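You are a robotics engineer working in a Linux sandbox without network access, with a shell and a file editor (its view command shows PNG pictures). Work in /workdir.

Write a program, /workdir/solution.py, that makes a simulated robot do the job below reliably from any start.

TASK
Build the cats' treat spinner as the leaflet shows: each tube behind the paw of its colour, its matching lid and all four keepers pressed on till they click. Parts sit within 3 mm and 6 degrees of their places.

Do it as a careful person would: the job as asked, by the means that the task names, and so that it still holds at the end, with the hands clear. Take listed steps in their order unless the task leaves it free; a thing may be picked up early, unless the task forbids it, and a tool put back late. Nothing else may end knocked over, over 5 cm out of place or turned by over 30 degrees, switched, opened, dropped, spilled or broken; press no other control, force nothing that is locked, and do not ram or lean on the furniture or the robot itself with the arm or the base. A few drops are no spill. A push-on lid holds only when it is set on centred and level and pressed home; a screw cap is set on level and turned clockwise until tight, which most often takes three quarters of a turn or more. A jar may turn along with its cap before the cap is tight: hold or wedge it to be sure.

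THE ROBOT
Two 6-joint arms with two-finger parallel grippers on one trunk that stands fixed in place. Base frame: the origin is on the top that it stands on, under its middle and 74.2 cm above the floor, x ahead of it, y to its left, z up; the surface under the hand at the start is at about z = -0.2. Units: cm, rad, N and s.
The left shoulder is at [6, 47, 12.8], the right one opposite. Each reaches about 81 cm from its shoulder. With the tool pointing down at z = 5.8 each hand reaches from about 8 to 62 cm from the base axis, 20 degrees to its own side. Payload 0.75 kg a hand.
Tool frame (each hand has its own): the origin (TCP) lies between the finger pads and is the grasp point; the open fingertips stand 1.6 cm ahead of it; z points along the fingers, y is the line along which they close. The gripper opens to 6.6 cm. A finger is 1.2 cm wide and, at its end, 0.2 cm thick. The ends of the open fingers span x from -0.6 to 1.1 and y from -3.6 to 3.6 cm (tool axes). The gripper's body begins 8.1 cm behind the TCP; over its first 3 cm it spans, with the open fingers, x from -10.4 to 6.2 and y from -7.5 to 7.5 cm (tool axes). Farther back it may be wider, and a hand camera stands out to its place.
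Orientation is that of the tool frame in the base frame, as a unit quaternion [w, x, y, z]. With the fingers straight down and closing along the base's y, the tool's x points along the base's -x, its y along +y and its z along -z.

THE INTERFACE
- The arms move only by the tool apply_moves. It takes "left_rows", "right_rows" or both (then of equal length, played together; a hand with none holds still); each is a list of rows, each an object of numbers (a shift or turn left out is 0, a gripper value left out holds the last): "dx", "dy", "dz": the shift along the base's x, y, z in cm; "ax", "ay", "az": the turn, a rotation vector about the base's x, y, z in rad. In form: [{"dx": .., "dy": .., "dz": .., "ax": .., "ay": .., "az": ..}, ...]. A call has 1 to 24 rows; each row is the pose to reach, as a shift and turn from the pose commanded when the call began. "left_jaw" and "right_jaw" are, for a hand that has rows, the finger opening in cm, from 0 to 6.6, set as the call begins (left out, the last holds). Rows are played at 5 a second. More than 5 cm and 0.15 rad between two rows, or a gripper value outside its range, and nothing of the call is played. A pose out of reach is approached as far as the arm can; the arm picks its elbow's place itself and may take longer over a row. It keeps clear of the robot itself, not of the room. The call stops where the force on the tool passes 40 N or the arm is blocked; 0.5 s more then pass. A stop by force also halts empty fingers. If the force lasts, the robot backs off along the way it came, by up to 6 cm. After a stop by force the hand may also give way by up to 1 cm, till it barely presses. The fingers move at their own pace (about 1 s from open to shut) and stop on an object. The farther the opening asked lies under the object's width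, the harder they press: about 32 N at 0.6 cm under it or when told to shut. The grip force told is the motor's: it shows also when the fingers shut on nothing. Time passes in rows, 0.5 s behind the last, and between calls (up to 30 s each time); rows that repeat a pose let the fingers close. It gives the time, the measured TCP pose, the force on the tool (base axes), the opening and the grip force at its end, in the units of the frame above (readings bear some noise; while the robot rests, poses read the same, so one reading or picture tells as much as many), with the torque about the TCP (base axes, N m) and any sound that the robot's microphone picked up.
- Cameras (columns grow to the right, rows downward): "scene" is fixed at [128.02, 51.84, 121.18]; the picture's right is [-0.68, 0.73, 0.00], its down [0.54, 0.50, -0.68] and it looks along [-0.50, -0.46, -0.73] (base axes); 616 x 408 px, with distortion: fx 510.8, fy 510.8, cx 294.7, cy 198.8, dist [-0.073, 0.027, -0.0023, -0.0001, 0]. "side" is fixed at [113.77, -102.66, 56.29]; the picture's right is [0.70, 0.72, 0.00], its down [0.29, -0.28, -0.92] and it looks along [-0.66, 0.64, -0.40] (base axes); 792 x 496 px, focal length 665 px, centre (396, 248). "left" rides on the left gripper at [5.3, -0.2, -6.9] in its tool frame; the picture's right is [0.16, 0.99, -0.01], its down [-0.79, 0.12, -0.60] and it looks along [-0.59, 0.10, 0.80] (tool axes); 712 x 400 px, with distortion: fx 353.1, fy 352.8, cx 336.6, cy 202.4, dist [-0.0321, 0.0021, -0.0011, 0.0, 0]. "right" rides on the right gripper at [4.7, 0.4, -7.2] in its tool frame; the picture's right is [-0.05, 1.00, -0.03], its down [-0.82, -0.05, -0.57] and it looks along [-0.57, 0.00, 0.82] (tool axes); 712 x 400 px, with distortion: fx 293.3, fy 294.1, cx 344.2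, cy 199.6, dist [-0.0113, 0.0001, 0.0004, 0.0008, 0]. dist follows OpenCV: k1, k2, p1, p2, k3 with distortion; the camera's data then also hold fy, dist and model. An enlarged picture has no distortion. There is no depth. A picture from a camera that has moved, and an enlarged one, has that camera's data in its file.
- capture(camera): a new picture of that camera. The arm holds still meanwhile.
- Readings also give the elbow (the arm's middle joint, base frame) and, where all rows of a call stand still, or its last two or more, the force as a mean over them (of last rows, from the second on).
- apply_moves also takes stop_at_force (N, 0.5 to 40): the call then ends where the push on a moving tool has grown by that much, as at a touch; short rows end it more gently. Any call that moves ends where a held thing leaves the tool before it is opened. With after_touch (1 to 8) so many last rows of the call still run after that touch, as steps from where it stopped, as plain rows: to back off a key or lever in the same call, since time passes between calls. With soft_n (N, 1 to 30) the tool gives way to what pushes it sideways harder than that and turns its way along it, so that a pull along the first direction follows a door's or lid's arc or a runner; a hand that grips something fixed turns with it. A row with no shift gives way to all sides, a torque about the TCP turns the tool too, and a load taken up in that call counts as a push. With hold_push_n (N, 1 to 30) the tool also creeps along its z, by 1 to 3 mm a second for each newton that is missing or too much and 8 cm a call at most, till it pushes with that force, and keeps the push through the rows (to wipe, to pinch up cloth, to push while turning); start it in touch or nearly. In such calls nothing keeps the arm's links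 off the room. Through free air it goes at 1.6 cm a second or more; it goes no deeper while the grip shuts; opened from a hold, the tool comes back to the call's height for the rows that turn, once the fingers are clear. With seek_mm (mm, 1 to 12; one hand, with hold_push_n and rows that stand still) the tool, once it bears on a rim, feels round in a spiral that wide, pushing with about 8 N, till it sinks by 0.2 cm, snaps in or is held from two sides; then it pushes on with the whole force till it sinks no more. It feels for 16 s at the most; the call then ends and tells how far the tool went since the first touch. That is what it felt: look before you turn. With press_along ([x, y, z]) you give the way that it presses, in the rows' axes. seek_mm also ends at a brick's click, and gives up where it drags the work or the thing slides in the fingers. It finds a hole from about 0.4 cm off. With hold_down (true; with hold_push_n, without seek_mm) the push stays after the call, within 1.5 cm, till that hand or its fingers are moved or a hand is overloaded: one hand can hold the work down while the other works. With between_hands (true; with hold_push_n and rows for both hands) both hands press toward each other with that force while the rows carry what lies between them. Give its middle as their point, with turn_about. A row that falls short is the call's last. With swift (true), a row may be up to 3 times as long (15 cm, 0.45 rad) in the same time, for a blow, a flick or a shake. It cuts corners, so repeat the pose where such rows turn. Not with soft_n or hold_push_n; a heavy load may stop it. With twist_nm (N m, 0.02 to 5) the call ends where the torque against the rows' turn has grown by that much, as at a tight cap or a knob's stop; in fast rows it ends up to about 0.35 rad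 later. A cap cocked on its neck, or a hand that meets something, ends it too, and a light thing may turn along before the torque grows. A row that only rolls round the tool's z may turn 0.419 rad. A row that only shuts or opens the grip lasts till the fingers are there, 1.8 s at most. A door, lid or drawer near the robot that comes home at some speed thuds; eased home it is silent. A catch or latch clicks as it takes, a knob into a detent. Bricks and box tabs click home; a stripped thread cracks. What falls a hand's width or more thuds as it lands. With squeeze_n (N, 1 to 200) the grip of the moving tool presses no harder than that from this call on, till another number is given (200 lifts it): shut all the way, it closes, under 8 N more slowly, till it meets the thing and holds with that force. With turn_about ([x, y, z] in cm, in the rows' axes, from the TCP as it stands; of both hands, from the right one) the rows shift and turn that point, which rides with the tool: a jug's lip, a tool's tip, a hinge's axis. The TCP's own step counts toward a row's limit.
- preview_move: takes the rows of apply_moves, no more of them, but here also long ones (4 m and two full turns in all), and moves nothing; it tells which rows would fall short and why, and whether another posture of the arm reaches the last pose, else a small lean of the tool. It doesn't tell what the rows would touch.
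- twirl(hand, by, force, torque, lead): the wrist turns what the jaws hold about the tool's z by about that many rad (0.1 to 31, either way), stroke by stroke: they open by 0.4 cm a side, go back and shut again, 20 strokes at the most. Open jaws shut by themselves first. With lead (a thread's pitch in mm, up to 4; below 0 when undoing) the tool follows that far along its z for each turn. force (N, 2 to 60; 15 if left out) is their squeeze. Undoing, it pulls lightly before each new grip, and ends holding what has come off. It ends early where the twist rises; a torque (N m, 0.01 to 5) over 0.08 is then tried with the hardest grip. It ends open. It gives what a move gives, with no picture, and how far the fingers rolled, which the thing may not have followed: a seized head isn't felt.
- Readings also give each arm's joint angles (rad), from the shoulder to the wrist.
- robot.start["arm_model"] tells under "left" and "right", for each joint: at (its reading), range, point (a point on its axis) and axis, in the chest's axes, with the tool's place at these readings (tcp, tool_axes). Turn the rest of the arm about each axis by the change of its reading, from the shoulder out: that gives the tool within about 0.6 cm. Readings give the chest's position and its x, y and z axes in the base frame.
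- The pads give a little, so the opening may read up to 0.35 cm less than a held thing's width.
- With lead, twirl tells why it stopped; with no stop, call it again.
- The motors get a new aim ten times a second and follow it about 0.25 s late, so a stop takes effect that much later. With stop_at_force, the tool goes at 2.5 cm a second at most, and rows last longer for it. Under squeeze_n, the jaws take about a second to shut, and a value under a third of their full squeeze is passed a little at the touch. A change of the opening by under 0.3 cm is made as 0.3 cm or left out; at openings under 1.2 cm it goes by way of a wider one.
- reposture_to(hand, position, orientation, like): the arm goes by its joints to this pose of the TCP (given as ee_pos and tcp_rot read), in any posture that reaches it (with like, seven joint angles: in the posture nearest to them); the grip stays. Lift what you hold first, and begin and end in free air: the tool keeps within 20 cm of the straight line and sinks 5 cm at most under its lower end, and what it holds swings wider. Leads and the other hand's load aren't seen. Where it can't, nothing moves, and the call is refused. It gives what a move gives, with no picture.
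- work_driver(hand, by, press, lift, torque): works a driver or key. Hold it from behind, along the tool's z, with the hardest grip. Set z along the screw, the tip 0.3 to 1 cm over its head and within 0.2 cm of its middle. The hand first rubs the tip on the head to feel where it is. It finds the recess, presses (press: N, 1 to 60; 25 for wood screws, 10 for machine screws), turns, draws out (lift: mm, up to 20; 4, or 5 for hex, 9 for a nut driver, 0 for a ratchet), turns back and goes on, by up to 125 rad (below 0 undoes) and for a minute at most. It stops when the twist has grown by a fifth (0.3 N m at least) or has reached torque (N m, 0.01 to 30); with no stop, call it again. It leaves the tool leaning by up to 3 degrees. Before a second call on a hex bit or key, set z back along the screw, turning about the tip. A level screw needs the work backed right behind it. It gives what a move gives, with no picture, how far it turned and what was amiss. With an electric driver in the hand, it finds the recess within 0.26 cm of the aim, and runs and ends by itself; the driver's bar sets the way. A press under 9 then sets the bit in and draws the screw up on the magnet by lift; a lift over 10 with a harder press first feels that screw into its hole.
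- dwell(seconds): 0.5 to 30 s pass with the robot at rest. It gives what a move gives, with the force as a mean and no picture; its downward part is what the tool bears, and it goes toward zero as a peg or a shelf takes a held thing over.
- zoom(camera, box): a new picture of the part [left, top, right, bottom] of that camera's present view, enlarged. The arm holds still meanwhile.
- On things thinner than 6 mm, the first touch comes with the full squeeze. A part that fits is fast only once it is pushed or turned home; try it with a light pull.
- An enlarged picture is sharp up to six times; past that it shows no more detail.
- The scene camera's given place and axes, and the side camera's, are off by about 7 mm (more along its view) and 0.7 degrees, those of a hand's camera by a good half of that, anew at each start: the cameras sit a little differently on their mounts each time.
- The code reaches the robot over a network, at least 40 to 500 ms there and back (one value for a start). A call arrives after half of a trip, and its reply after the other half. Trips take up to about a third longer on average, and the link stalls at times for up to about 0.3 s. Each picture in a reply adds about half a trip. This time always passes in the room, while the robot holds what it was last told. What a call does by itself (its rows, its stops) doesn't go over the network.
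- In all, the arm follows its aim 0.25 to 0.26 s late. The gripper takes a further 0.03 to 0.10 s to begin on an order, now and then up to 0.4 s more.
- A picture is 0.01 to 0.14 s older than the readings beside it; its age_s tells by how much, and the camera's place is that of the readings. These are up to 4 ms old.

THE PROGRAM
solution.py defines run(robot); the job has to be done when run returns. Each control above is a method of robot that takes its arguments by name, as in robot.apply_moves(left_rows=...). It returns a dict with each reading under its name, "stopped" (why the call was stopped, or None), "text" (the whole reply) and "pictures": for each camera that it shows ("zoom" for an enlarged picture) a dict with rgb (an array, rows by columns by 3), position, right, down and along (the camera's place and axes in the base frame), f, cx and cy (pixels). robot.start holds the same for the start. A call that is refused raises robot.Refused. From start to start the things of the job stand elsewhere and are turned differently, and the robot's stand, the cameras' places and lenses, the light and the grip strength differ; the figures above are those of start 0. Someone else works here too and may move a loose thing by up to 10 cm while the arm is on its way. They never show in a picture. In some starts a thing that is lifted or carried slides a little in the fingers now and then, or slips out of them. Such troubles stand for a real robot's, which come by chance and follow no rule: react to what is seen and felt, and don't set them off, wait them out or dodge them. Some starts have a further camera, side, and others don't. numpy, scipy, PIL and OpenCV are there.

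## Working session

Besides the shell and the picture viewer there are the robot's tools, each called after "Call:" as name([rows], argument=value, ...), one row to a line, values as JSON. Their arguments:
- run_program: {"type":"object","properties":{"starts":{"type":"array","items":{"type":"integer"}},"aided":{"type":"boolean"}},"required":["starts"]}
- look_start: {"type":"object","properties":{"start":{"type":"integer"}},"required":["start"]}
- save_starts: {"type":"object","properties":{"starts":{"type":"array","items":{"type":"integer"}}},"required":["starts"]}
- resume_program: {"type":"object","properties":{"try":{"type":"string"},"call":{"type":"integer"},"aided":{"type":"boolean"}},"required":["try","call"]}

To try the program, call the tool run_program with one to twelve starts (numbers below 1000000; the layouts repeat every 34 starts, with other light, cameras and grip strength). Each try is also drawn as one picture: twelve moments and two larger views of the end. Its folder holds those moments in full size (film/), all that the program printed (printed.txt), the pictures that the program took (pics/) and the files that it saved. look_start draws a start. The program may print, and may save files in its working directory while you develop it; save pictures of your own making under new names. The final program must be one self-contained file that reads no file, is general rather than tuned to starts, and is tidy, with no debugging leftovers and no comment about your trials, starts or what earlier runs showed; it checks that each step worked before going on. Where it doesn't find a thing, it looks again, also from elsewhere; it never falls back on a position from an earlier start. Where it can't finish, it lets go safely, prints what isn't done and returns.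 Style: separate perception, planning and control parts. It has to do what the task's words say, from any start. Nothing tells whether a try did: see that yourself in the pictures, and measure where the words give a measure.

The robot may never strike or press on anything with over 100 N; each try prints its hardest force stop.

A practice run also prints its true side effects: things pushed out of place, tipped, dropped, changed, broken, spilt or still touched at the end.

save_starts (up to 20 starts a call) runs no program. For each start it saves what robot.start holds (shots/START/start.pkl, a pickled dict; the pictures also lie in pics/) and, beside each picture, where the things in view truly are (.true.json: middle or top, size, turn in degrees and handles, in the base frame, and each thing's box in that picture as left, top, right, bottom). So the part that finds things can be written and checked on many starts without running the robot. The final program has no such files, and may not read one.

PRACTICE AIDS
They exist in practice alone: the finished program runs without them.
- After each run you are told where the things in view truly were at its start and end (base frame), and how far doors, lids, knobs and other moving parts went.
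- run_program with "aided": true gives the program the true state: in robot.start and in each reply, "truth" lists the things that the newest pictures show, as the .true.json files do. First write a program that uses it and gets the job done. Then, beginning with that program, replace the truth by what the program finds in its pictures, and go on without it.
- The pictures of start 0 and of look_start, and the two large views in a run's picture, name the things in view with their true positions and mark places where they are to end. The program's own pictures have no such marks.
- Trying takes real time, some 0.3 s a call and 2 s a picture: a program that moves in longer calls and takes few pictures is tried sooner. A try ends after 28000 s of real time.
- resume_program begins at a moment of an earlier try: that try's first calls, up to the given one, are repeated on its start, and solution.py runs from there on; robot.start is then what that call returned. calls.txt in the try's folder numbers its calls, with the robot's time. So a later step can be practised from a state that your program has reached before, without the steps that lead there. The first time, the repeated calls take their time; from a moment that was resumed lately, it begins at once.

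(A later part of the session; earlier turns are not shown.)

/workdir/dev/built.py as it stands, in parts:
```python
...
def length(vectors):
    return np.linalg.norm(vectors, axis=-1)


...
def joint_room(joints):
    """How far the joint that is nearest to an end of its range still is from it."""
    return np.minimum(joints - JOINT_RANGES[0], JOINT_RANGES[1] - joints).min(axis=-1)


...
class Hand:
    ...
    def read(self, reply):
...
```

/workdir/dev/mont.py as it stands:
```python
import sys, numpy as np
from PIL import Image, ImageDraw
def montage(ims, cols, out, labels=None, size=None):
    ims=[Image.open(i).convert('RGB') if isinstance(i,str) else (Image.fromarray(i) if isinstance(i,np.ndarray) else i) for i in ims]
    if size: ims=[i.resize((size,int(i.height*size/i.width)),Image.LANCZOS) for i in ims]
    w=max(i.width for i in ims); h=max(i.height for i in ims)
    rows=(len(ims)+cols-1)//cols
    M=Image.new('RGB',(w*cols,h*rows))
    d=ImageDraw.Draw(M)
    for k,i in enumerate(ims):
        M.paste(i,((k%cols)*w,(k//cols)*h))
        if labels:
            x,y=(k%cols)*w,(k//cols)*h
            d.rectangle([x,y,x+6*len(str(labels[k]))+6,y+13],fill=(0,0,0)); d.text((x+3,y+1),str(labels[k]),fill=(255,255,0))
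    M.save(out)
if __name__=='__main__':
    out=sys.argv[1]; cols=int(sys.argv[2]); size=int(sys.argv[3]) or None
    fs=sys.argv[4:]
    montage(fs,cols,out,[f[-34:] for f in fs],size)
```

```bash
cd /workdir; W=170 dev/log 026_start1020 "route" | awk '/ckpt 4[0-9][0-9]/{p=1} /ckpt 6[0-9][0-9]/{p=0} p' | head -70
```

```text
== ckpt 421 t=571 real 657
plan tube take [. inf] put [.65 .04] direct 1.14
GRIP tube orange left tilt 42.0 w 3.5 [.46 .27 3.51] 1.14 True
 look 64 c425 t=575 own .64 tool [.08 .09 .01] tray [.93 .86 .17] tube [.74 .72 .74]
 look 65 c429 t=578 own .65 tool [-.08 .01 -.01] tray [.9 .87 .08] tube [.77 .72 .77]
 width 3.39 3.5 open 5.7
 look 66 c440 t=591 own .66 tool [-.03 -. .05] tray [.92 .86 .19] tube [.76 .69 .83]
== ckpt 440 t=591 real 676
plan tube take [. inf] put [.66 .04] direct .56
 look 67 c445 t=598 own .73 tool [.19 .02 .04] board [.82 .82 .] tube [.65 .69 .76]
 part-goal [-.12 .27 4.81] [-.17 .32 -.24] grip [-.05 -. -.03 -.25 -.66 .36] base lean .0 TRUE err [-.07 .08 .01] tilt 1 foot,top [9.81 19.93]
 look 68 c449 t=602 own .53 tool [.03 -.02 .03] board [.83 .82 .53] tube [.68 .66 .72]
 part-goal [-.05 .07 2.99] [.42 -.42 -.23] grip [-.05 . -.03 -.17 -.4 .43] base lean .0 TRUE err [.01 .16 -.01] tilt 1 foot,top [7.91 18.04]
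 look 69 c455 t=610 own .56 tool [-.11 -. -.06] board [.82 .81 .21] tube [.67 .62 .69]
 part-goal [-.41 -.18 2.31] [-2.32 4.7 -1.56] grip [-.05 .01 -.06 .94 -3.41 1.1] base lean .0 TRUE err [.04 .16 -.09] tilt 5 foot,top [6.96 17.61]
 look 70 c459 t=615 own .48 tool [-.09 -.02 -.07] board [.82 .81 .2] tube [.69 .66 .64]
 part-goal [-.6 -.27 2.35] [-1.95 3.76 -.17] grip [-.06 .01 -.06 1.22 -4.49 1.28] base lean .0 TRUE err [.02 .1 -.05] tilt 4 foot,top [7.07 17.61]
 BLOCKED [-.6 -.27 2.35]
 look 71 c463 t=619 own .52 tool [-.11 -.01 -.08] board [.84 .81 .57] tube [.66 .66 .75]
 part-goal [.08 -.07 3.42] [.56 -.56 .51] grip [-.04 -.01 -.11 1.08 -3.89 .92] base lean .0 TRUE err [-.05 .09 -.08] tilt 1 foot,top [8.44 18.46]
 look 72 c468 t=623 own .50 tool [-.05 -.01 -.03] board [.84 .82 .45] tube [.7 .66 .7]
 part-goal [-.12 .13 3.53] [.21 .3 -.53] grip [-.04 -.01 -.09 1.18 -3.99 .96] base lean .0 TRUE err [-.04 .17 -.07] tilt 1 foot,top [8.54 18.67]
 look 73 c476 t=634 own .50 tool [-.06 . -.04] board [.82 .8 .47] tube [.68 .66 .66]
 part-goal [-.45 -.27 2.32] [-2.56 4.8 -1.6] grip [-.06 -. -.07 2.37 -7.01 1.98] base lean .0 TRUE err [.03 .12 -.08] tilt 5 foot,top [6.96 17.61]
 look 74 c480 t=639 own .48 tool [-. -.04 -.08] board [.82 .81 .4] tube [.69 .65 .53]
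 part-goal [-.64 -.28 2.36] [-2.49 4.03 -.33] grip [-.1 .03 .01 2.33 -8.51 2.19] base lean .0 TRUE err [.04 .15 -.04] tilt 4 foot,top [7.07 17.61]
 BLOCKED [-.64 -.28 2.36]
 look 75 c485 t=647 own .52 tool [.09 -.05 .04] board [.86 .81 .78] tube [.7 .67 .69]
 part-goal [1.01 .95 -.06] [-1.03 -3.17 -2.74] grip [-.69 -.01 -.4 1.02 -12.14 4.74] base lean .0 TRUE err [-.01 .11 -.06] tilt 3 foot,top [4.54 14.98]
 WIDE [.77 .63 .67] [.78 .64 .76]
 look 76 c498 t=663 own .54 tool [.04 -.01 .1] board [.78 .8 .65] moved 1.06 tube [.68 .61 .62]
 part-goal [-.26 -.17 1.33] [.25 1.76 -2.6] grip [-1.12 -.03 -.71 2.66 -13.52 6.64] base lean .0 TRUE err [-.05 .19 -.08] tilt 2 foot,top [6.12 16.45]
 look 77 c510 t=679 own .51 tool [-.07 -.02 .01] board [.79 .79 .55] moved .53 tube [.7 .69 .63]
 part-goal [.03 -.02 .63] [-3.54 2.17 1.06] grip [-1.2 -.05 -.84 1.14 -19.5 7.03] base lean .0 TRUE err [.01 .07 .03] tilt 5 foot,top [5.17 15.82]
 > 511 685.3 apply_moves {'left_rows': 16} [40.27 -7.93 13.77] F [-6.1, 9.4, -3.6] w 3.36 stops so far: 1, the hardest at 44 N | stopped in row 15 (left hand): the force 
Trouble: the left arm did not get to the end of its way.
== ckpt 511 t=685 real 840
 > 512 687.0 dwell {'seconds': 1} [40.28 -7.94 13.8] F [-5.6, 9.5, -2.2] w 3.36 stops so far: 1, the hardest at 44 N
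 > 513 687.9 reposture_to {'hand': 'left'} [40.4 -7.98 13.63] F [6.8, -9.1, 5.0] w 3.36 stops so far: 1, the hardest at 44 N
 > 514 691.4 apply_moves {'left_rows': 16} [39.88 -7.34 13.77] F [-1.7, 2.3, .4] w 3.36 stops so far: 2, the hardest at 44 N | stopped in row 14 (left hand): the force on
Trouble: the left arm did not get to the end of its way.
== ckpt 514 t=691 real 849
 > 515 695.7 reposture_to {'hand': 'left'} [39.84 -7.29 13.85] F [-4.9, 7.6, -3.5] w 3.36 stops so far: 2, the hardest at 44 N
 > 516 701.0 apply_moves {'left_rows': 16} [30.31 16.6 28.74] F [4.1, -3.5, 3.0] w 3.36 stops so far: 2, the hardest at 44 N
 > 517 702.6 apply_moves {'left_rows': 5} [30.2 20.68 13.92] F [4.4, -2.9, .7] w 3.36 stops so far: 2, the hardest at 44 N
 look 78 c520 t=703 own .57 tool [-.07 -.06 .07] tube [.75 .63 .76]
 part-goal [-.15 -.17 5.] [-3.78 6.31 -.75] grip [-1.25 -.09 -1.01 1.93 -27.12 7.82] base lean .0 TRUE err [-1.59 1.87 -.06] tilt 7 foot,top [4.85 15.82]
 > 521 706.2 apply_moves {'left_rows': 5} [30.06 20.7 10.27] F [1.4, -.6, 1.7] w 3.36 stops so far: 2, the hardest at 44 N
 > 522 707.3 apply_moves {'left_rows': 2} [29.89 20.6 10.32] F [2.7, -2.1, -1.2] w 3.36 stops so far: 2, the hardest at 44 N
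 > 523 708.4 apply_moves {'left_rows': 2} [29.95 20.6 10.34] F [1.1, -1.6, -1.7] w 3.36 stops so far: 2, the hardest at 44 N
 look 79 c526 t=708 own .54 tool [. . -.03] tube [.74 .66 .74]
 part-goal [. .1 1.43] [.23 .24 -.59] grip [-1.25 -.08 -1.01 2.24 -26.85 7.97] base lean .0 TRUE err [-1.63 1.85 -.05] tilt 0 foot,top [1.48 11.6]
 > 527 711.4 apply_moves {'left_rows': 2} [30.14 20.58 9.43] F [.2, -.2, 1.9] w 3.36 stops so far: 2, the hardest at 44 N
 > 528 713.1 apply_moves {'left_rows': 5} [30.13 20.35 8.87] F [2.5, .9, 9.5] w 3.36 stops so far: 2, the hardest at 44 N
 > 529 714.1 apply_moves {'left_rows': 2} [30.13 20.35 8.87] F [.6, -.2, 1.3] w 3.36 stops so far: 2, the hardest at 44 N
 > 530 715.4 apply_moves {'left_rows': 1, 'left_jaw': 5.710000000000001} [30.16 20.4 8.86] F [1.4, -.7, -1.1] w 5.74 stops so far: 2, the hardest at 44 N
 > 531 717.5 apply_moves {'left_rows': 7} [30.08 21.94 13.52] F [-.1, .6, -3.7] w 5.74 stops so far: 2, the hardest at 44 N
 look 80 c534 t=718 own .43 tool [-.01 -.01 -.03] tube [.71 .65 .73] moved .21
 RELEASED [31.84 20.94 6.55] .2 TRUE err [-1.55 1.88 -.02] tilt 0 foot,top [. 10.02]
== ckpt 534 t=718 real 890
plan tube take [.02 inf] put [.59 .13] direct 1.5
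GRIP tube orange left tilt 42.0 w 3.5 [.38 .38 3.51] 1.5 True
 > 535 723.2 apply_moves {'left_rows': 12, 'left_jaw': 6.6} [30.26 23.41 13.92] F [.7, -.5, 2.4] w 6.61 stops so far: 2, the hardest at 44 N
 look 81 c538 t=723 own .40 tool [-.04 .01 .06] tube [.71 .68 .76]
 > 539 726.5 apply_moves {'left_rows': 3, 'left_jaw': 5.698473061662904} [30.37 22.18 12.58] F [.7, -.2, 1.9] w 5.71 stops so far: 2, the hardest at 44 N
 look 82 c542 t=726 own .45 tool [-.07 -.03 .1] tube [.67 .67 .81]
 > 543 729.5 apply_moves {'left_rows': 2, 'left_jaw': 5.698473061662904} [30.24 22.2 12.47] F [-.2, -1.0, 3.5] w 5.71 stops so far: 2, the hardest at 44 N
 > 544 731.2 apply_moves {'left_rows': 5} [30.38 20.44 10.11] F [1.5, -.1, 3.2] w 5.71 stops so far: 2, the hardest at 44 N
 > 545 732.2 apply_moves {'left_rows': 2} [30.18 20.3 10.23] F [-.5, .8, -.1] w 5.71 stops so far: 2, the hardest at 44 N
 > 546 733.3 apply_moves {'left_rows': 2} [30.46 20.35 10.21] F [1.6, -.7, -.7] w 5.71 stops so far: 2, the hardest at 44 N
```

View /workdir/runs/026_start1020/look/069.jpg

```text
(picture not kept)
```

```bash
cd /workdir; sed -n '448,514p' runs/026_start1020/calls.txt | cut -c1-150 | head -50
```

```text
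448 602.2 s zoom
449 602.4 s zoom
450 605.0 s apply_moves
451 607.1 s apply_moves
452 610.0 s apply_moves
453 610.2 s zoom
454 610.4 s zoom
455 610.7 s zoom
456 615.0 s apply_moves
457 615.2 s zoom
458 615.5 s zoom
459 615.7 s zoom
460 618.7 s apply_moves
461 618.9 s zoom
462 619.1 s zoom
463 619.4 s zoom
464 622.3 s apply_moves
465 623.4 s apply_moves
466 623.6 s zoom
467 623.8 s zoom
468 624.1 s zoom
469 626.7 s apply_moves
470 627.8 s apply_moves
471 628.9 s apply_moves
472 631.3 s apply_moves
473 634.2 s apply_moves
474 634.3 s zoom
475 634.6 s zoom
476 634.9 s zoom
477 639.3 s apply_moves
478 639.5 s zoom
479 639.8 s zoom
480 640.0 s zoom
481 645.4 s apply_moves
482 646.9 s apply_moves
483 647.1 s zoom
484 647.4 s zoom
485 647.6 s zoom
486 653.2 s apply_moves
487 654.1 s apply_moves
488 655.4 s apply_moves
489 656.5 s apply_moves
490 657.6 s apply_moves
491 658.7 s apply_moves
492 659.8 s apply_moves
493 660.9 s apply_moves
494 662.0 s apply_moves
495 663.3 s apply_moves
496 663.5 s zoom
497 663.8 s zoom
```

```bash
cd /workdir; python3 dev/mont.py view/a.jpg 1 1800 runs/026_start1020/look/07[457].jpg
```

```text
(no output)
```

View /workdir/view/a.jpg

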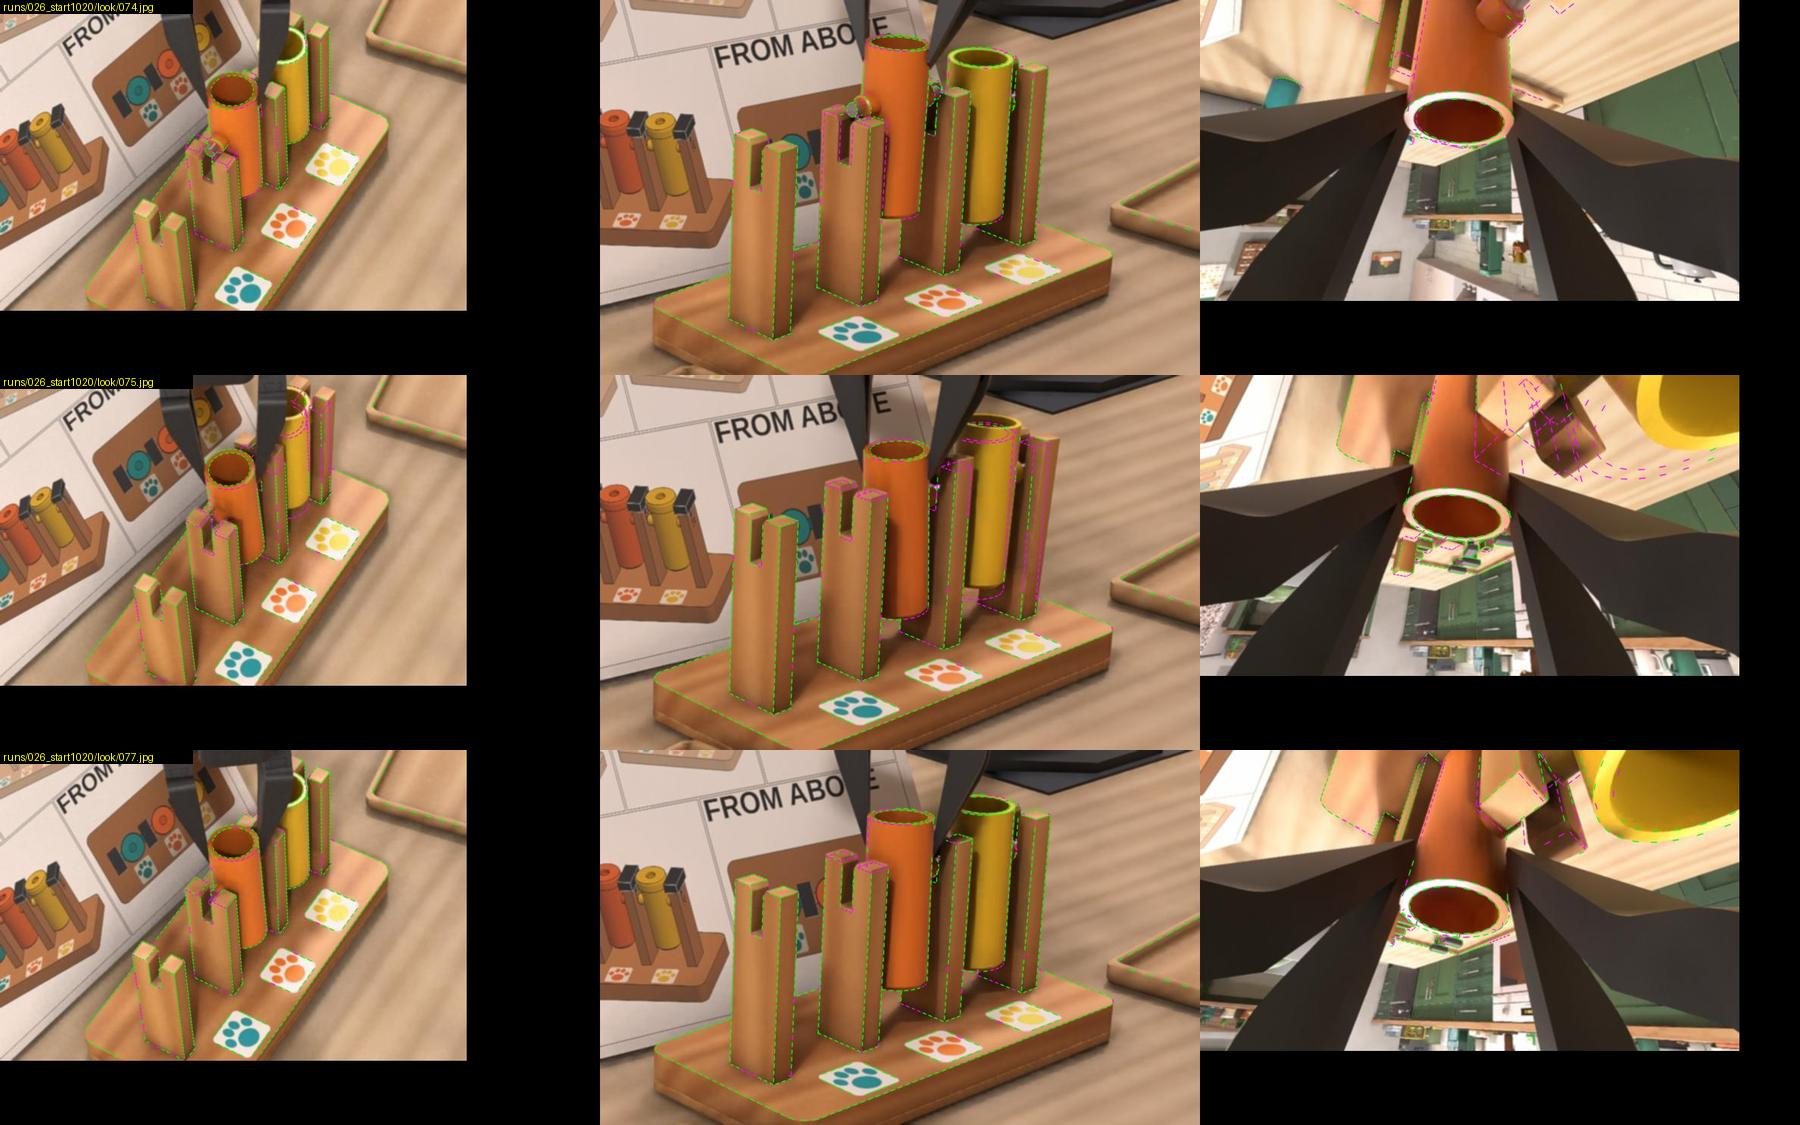

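```bash
cd /workdir/dev; ./x <<'E'
for k in (68,69,70,72,73,74,75,76,77):
    S,h,far,close,loose,truth=rec('026_start1020',k)
    print(k,h.joints,h.reading[:3,3],joint_room(h.joints).round(2))
E
ls /workdir/runs/026_start1020/pics | sed -n 1,3p
```

```text
68 [-0.98  0.76  0.74 -0.1   0.9   0.11] [ 42.79 -10.75  18.06] 0.29
69 [-0.98  0.72  0.85 -0.1   0.77  0.12] [ 42.91 -10.78  17.15] 0.4
70 [-0.99  0.77  0.75 -0.06  0.86  0.06] [ 42.99 -11.1   17.19] 0.3
72 [-0.99  0.83  0.58 -0.06  1.04  0.07] [ 42.67 -10.87  18.4 ] 0.13
73 [-0.99  0.78  0.72 -0.05  0.9   0.06] [ 42.94 -10.92  17.15] 0.27
74 [-1.    0.85  0.58 -0.01  1.01  0.01] [ 42.94 -11.24  17.19] 0.13
75 [-1.01  0.96  0.39 -0.02  1.27  0.03] [41.67 -9.82 14.22] -0.06
76 [-0.99  0.93  0.44 -0.06  1.23 -0.01] [42.17 -9.72 15.23] -0.01
77 [-1.    0.91  0.48 -0.01  1.27 -0.07] [41.47 -8.92 14.27] 0.03
000_left.json
000_left.png
000_right.json
```

```bash
cd /workdir; f(){ W=150 dev/log $1 "route|  > |^plan|ckpt" | sed 's/ grip \[[^]]*\]//; s/ tool \[[^]]*\]//; s/ c[0-9]* t=[0-9]*//; s/TRUE err \[[^]]*\]//' | awk -v a="look $2 " -v b="look $3 " 'index($0,a){p=1} index($0,b){p=0} p'; echo; }; f 026_start1023 89 94; f 026_start1023 98 103; f 026_start32 143 150; f 026_start1020 136 145 | head -28
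```

```text
 look 89 own .65 tray [.92 .85 .56] lid [.81 .79 .81]
 look 90 own .61 board [.83 .9 .] tube [.68 .64 .54] lid [.63 .8 .73]
 part-goal [-.24 .26 2.49] [-.35 1.28 .13] base lean .44  tilt 2 foot,top [16.11 17.6]
 look 91 own .65 board [.84 .9 .] tube [.64 .66 .62] lid [.69 .78 .71]
 part-goal [-.03 .03 1.64] [-.35 .73 -.17] base lean .49  tilt 1 foot,top [15.36 16.76]
 WIDE [.85 .59 .73 .81] [.85 .67 .73 .87]
 look 92 own .62 board [.83 .89 .] tube [.56 .74 .64] moved .13 lid [.7 .8 .73]
 part-goal [.13 -.07 .08] [.96 -.4 -.67] base lean 1.08  tilt 1 foot,top [14.06 15.36]
 press 30 False [2.1, 1.1, 35.9] [-.08 .03 -.18]
 look 93 own .68 board [.84 .85 .] lid [.68 .79 .79] moved .63
 RELEASED [.16 .08 2.45] .89  tilt 0 foot,top [13.97 15.27]

 look 98 own .59 board [.84 .86 .41] tube [.68 .58 .77] lid [.71 .76 .72]
 part-goal [.17 .04 2.5] [.18 -.89 .05] base lean .48  tilt 2 foot,top [16.11 17.6]
 look 99 own .68 board [.85 .87 .57] tube [.64 .64 .73] lid [.66 .74 .69]
 part-goal [.13 .07 1.66] [-.05 -.47 .36] base lean .56  tilt 1 foot,top [15.36 16.85]
 BLOCKED [-. -.13 .82]
 look 100 own .60 board [.84 .86 .53] tube [.67 .62 .78] lid [.69 .72 .71]
 part-goal [.12 -.08 1.86] [.2 .76 .15] base lean .42  tilt 2 foot,top [15.55 17.04]
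 look 101 own .60 board [.84 .87 .55] tube [.66 .62 .76] lid [.67 .73 .71]
 part-goal [-.03 -.07 2.01] [.03 -.47 .34] base lean .44  tilt 1 foot,top [15.73 17.13]
 look 102 own .64 board [.84 .87 .53] tube [.67 .63 .73] lid [.68 .77 .68]
 part-goal [.1 -.05 1.75] [-.13 .52 .06] base lean .44  tilt 2 foot,top [15.46 16.94]

 look 143 own .47 board [.75 .71 .51] tube [.73 .46 .58] moved .13 lid [.63 .81 .62]
 part-goal [.1 .19 2.13] [-.66 1.24 .4] base lean .3  tilt 2 foot,top [15.92 17.31]
 WIDE [.68 .5 .57 .34] [.69 .56 .69 .62]
 look 144 own .44 board [.72 .7 .51] tube [.75 .47 .5] lid [.68 .76 .66]
 part-goal [.03 .14 1.96] [.52 -.89 1.54] base lean .62  tilt 1 foot,top [15.82 17.11]
 WIDE [.68 .53 .53 .38] [.69 .52 .67 .68]
 look 145 own .49 board [.72 .69 .58] tube [.7 .45 .44] lid [.67 .76 .61]
 part-goal [.24 .14 1.38] [-.44 .45 .98] base lean .17  tilt 1 foot,top [15.23 16.62]
 look 146 own .46 board [.73 .68 .53] tube [.69 .46 .49] lid [.61 .79 .64]
 part-goal [.05 .04 1.85] [.63 -.57 -.07] base lean .25  tilt 1 foot,top [15.63 17.11]
 BLOCKED [.26 .13 .84]
 look 147 own .48 board [.73 .69 .57] tube [.69 .45 .54] lid [.64 .77 .61]
 part-goal [. .09 1.95] [-.44 .7 .29] base lean .34  tilt 1 foot,top [15.82 17.11]
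 look 148 own .46 board [.74 .71 .6] tube [.76 .34 .07] lid [.76 .64 .7]
 part-goal [. .06 .23] [-.6 .77 .48] base lean .25  tilt 1 foot,top [14.04 15.43]
 press 9 True [-.5, 1.3, 12.0] [-.14 .01 -.32]
 look 149 own .49 board [.74 .72 .57] lid [.84 .77 .82]
 RELEASED [-.01 -.05 2.41] .52  tilt 0 foot,top [13.85 15.13]
END calls 1005 real 1694 cpu 259

 look 136 own .64 board [.83 .82 .56] tube [.78 .67 .44] lid [.67 .75 .69]
 part-goal [.09 -.03 1.58] [-.16 -.22 .48] base lean .61  tilt 0 foot,top [15.5 16.88]
 look 137 own .44 board [.83 .8 .67] tube [.55 .75 .22] moved .43 lid [.67 .69 .81]
 part-goal [.7 .18 .4] [-10.55 5.21 -.22] base lean 12.04  tilt 1 foot,top [14.24 15.61]
 WIDE [.69 .53 .72 .5] [.72 .67 .7 .56]
 look 138 own .40 board [.76 .72 .56] moved .11 tube [.58 .77 .35] moved .33 lid [.6 .78 .74]
 part-goal [.38 .03 .47] [-11.88 6.06 -.12] base lean 25.48  tilt 13 foot,top [13.39 16.03]
 BLOCKED [.38 .03 .47]
 WIDE [.81 .24 .74 .74] [.82 .56 .74 .74]
 look 139 own .53 board [.83 .81 .76] moved .11 tube [.67 .53 .3] moved .39 lid [.79 .76 .7]
 part-goal [-.5 -.76 1.23] [19.36 -11.4 -1.06] base lean 3.63  tilt 27 foot,top [13.61 17.51]
 look 140 own .56 board [.84 .79 .68] tube [.76 .68 .45] lid [.73 .79 .63]
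 part-goal [.09 -.09 1.64] [2.35 -1.64 -.02] base lean .34  tilt 4 foot,top [15.29 17.09]
 look 141 own .58 board [.83 .79 .66] tube [.78 .68 .49] lid [.7 .77 .66]
 part-goal [-.03 -.22 1.4] [.44 . -.24] base lean .17  tilt 2 foot,top [15.19 16.66]
 BLOCKED [.11 .06 .66]
 look 142 own .59 board [.83 .79 .66] tube [.73 .71 .39] lid [.7 .76 .68]
 part-goal [.1 -.14 1.66] [-.67 -.25 .1] base lean .37  tilt 1 foot,top [15.5 16.88]
 WIDE [.81 .14 .73 .65] [.79 .44 .69 .64]
 look 143 own .46 board [.8 .79 .73] tube [.42 .52 .13] moved .40 lid [.64 .7 .73]
 part-goal [-.35 -.27 .47] [16.54 -10.23 -2.4] base lean 17.97  tilt 2 foot,top [14.24 15.71]
 WIDE [.57 .22 .05 .32] [.56 .35 .2 .53]
 look 144 own .38 board [.62 .51 .] moved .17 tube [.34 .36 .] moved .28 lid [.14 .21 .27]
Trouble: the lid is not seen where it should be.
UNSEATED tube [.3 .46 10.89] .26
Trouble: the left arm did not get to the end of its way.
Trouble: no hand can bring the lid to its place.
follow board [-1.34 3.27 -. . . .01] .74
```

```bash
cd /workdir/dev; ./x <<'E'
import re
rows=[]
for s in ('12','32','1020','1023'):
    L=open(f'/workdir/runs/026_start{s}/log.txt').read().split('GRIP')[1:]
    for seg in L:
        w=seg.split()
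        if w[0] not in('tube','lid','keeper') or 'True' not in seg.split('\n')[0]: continue
        ks=[int(m) for m in re.findall(r'look (\d+) .*\n  part-goal',seg)]
        if len(ks)<2: continue
        S,h,*_=rec('026_start'+s,ks[1])
        st=re.findall(r'settle (\d) \[(.*?)\]',seg.split('part-goal',1)[1])[:4]
        v=np.array([[float(x) for x in a.split()] for n,a in st])
        rows.append((h.joints[2],f"{s} {w[0]} {w[2]} tilt {w[4]} elbow {h.joints[2]:.2f} wr {h.joints[4]:.2f} B{seg.count('BLOCKED')} tries {[int(n) for n,a in st]} xy {length(v[:,:2]).mean():.2f} z {abs(v[:,2]).mean():.2f}"))
for r in sorted(rows): print(r[1])
E
```

```text
12 tube left tilt 33.0 elbow 0.69 wr 1.16 B0 tries [0, 0] xy 0.05 z 0.11
32 lid left tilt 42.0 elbow 0.74 wr 1.00 B1 tries [0, 0, 0, 1] xy 0.09 z 0.23
1020 tube left tilt 42.0 elbow 0.74 wr 0.90 B2 tries [0, 0, 1, 2] xy 0.09 z 0.16
1023 lid left tilt 42.0 elbow 0.79 wr 0.88 B0 tries [1, 2, 0] xy 0.06 z 0.09
1023 keeper right tilt 42.0 elbow 0.80 wr 1.29 B0 tries [0, 1] xy 0.05 z 0.23
12 lid left tilt 33.0 elbow 0.83 wr 1.04 B0 tries [0, 4] xy 0.04 z 0.12
1020 lid left tilt 33.0 elbow 0.84 wr 1.04 B2 tries [0, 2, 1, 0] xy 0.11 z 0.09
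1023 tube left tilt 24.0 elbow 0.85 wr 1.35 B0 tries [0, 2] xy 0.08 z 0.16
1023 keeper right tilt 12.0 elbow 0.85 wr 1.61 B0 tries [0, 2] xy 0.11 z 0.11
12 keeper right tilt 24.0 elbow 0.88 wr 1.27 B0 tries [0, 0] xy 0.07 z 0.15
1020 lid left tilt 24.0 elbow 0.88 wr 1.28 B0 tries [0, 3] xy 0.04 z 0.08
1023 tube left tilt 33.0 elbow 0.88 wr 1.07 B0 tries [1, 1] xy 0.06 z 0.18
32 tube left tilt 42.0 elbow 0.88 wr 0.83 B1 tries [0, 4, 2] xy 0.08 z 0.08
12 lid left tilt 24.0 elbow 0.90 wr 1.28 B0 tries [0, 4] xy 0.05 z 0.09
1020 tube left tilt 33.0 elbow 0.91 wr 1.05 B0 tries [0, 2] xy 0.08 z 0.11
1023 tube left tilt 50.0 elbow 0.93 wr 0.74 B0 tries [1, 0, 0, 1] xy 0.10 z 0.17
12 keeper right tilt 42.0 elbow 0.94 wr 0.94 B0 tries [1, 0, 0, 0] xy 0.08 z 0.10
12 tube left tilt 24.0 elbow 0.94 wr 1.23 B0 tries [1, 0, 0] xy 0.06 z 0.17
1023 lid left tilt 42.0 elbow 0.95 wr 1.06 B1 tries [1, 0, 1, 0] xy 0.09 z 0.15
1023 lid left tilt 24.0 elbow 0.98 wr 1.21 B0 tries [1, 0, 1, 0] xy 0.07 z 0.09
1023 keeper right tilt 0.0 elbow 0.98 wr 1.65 B0 tries [0, 0] xy 0.07 z 0.10
1023 keeper right tilt 33.0 elbow 0.98 wr 1.35 B0 tries [1, 5] xy 0.06 z 0.12
1020 keeper right tilt 24.0 elbow 1.02 wr 1.38 B0 tries [0, 3] xy 0.10 z 0.07
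1020 keeper right tilt 33.0 elbow 1.04 wr 1.09 B0 tries [0, 1] xy 0.12 z 0.06
12 tube left tilt 12.0 elbow 1.05 wr 1.38 B0 tries [0, 0] xy 0.08 z 0.03
12 lid left tilt 12.0 elbow 1.06 wr 1.38 B0 tries [0, 1] xy 0.04 z 0.07
12 keeper right tilt 12.0 elbow 1.06 wr 1.37 B0 tries [0, 3] xy 0.08 z 0.01
1020 tube right tilt 0.0 elbow 1.15 wr 1.58 B0 tries [0, 2] xy 0.10 z 0.04
32 keeper right tilt 0.0 elbow 1.18 wr 1.49 B0 tries [0, 0] xy 0.12 z 0.10
1020 keeper right tilt 12.0 elbow 1.21 wr 1.41 B0 tries [0, 2] xy 0.08 z 0.03
32 keeper right tilt 24.0 elbow 1.24 wr 1.31 B0 tries [0, 0] xy 0.08 z 0.11
1020 tube left tilt 42.0 elbow 1.25 wr 0.54 B0 tries [2, 2] xy 0.08 z 0.20
1020 lid right tilt 12.0 elbow 1.25 wr 1.26 B0 tries [0, 0] xy 0.09 z 0.06
32 lid right tilt 12.0 elbow 1.26 wr 1.33 B0 tries [0, 1] xy 0.08 z 0.04
32 lid right tilt 24.0 elbow 1.27 wr 1.18 B0 tries [1, 1] xy 0.06 z 0.08
32 tube right tilt 12.0 elbow 1.27 wr 1.31 B0 tries [0, 0] xy 0.09 z 0.07
32 keeper right tilt 42.0 elbow 1.28 wr 1.17 B0 tries [0, 2] xy 0.04 z 0.15
32 tube right tilt 24.0 elbow 1.28 wr 1.16 B0 tries [0, 3] xy 0.12 z 0.07
12 keeper right tilt 12.0 elbow 1.29 wr 1.35 B0 tries [0, 0] xy 0.05 z 0.14
32 keeper right tilt 0.0 elbow 1.35 wr 1.40 B0 tries [0, 0] xy 0.14 z 0.10
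1020 keeper right tilt 12.0 elbow 1.49 wr 1.29 B0 tries [0, 0] xy 0.06 z 0.11
32 lid right tilt 24.0 elbow 2.23 wr 0.90 B0 tries [2, 1] xy 0.09 z 0.02
1020 tube right tilt 24.0 elbow 2.42 wr 0.91 B0 tries [1, 1] xy 0.12 z 0.07
32 lid right tilt 0.0 elbow 2.55 wr 0.78 B0 tries [0, 0] xy 0.12 z 0.11
```

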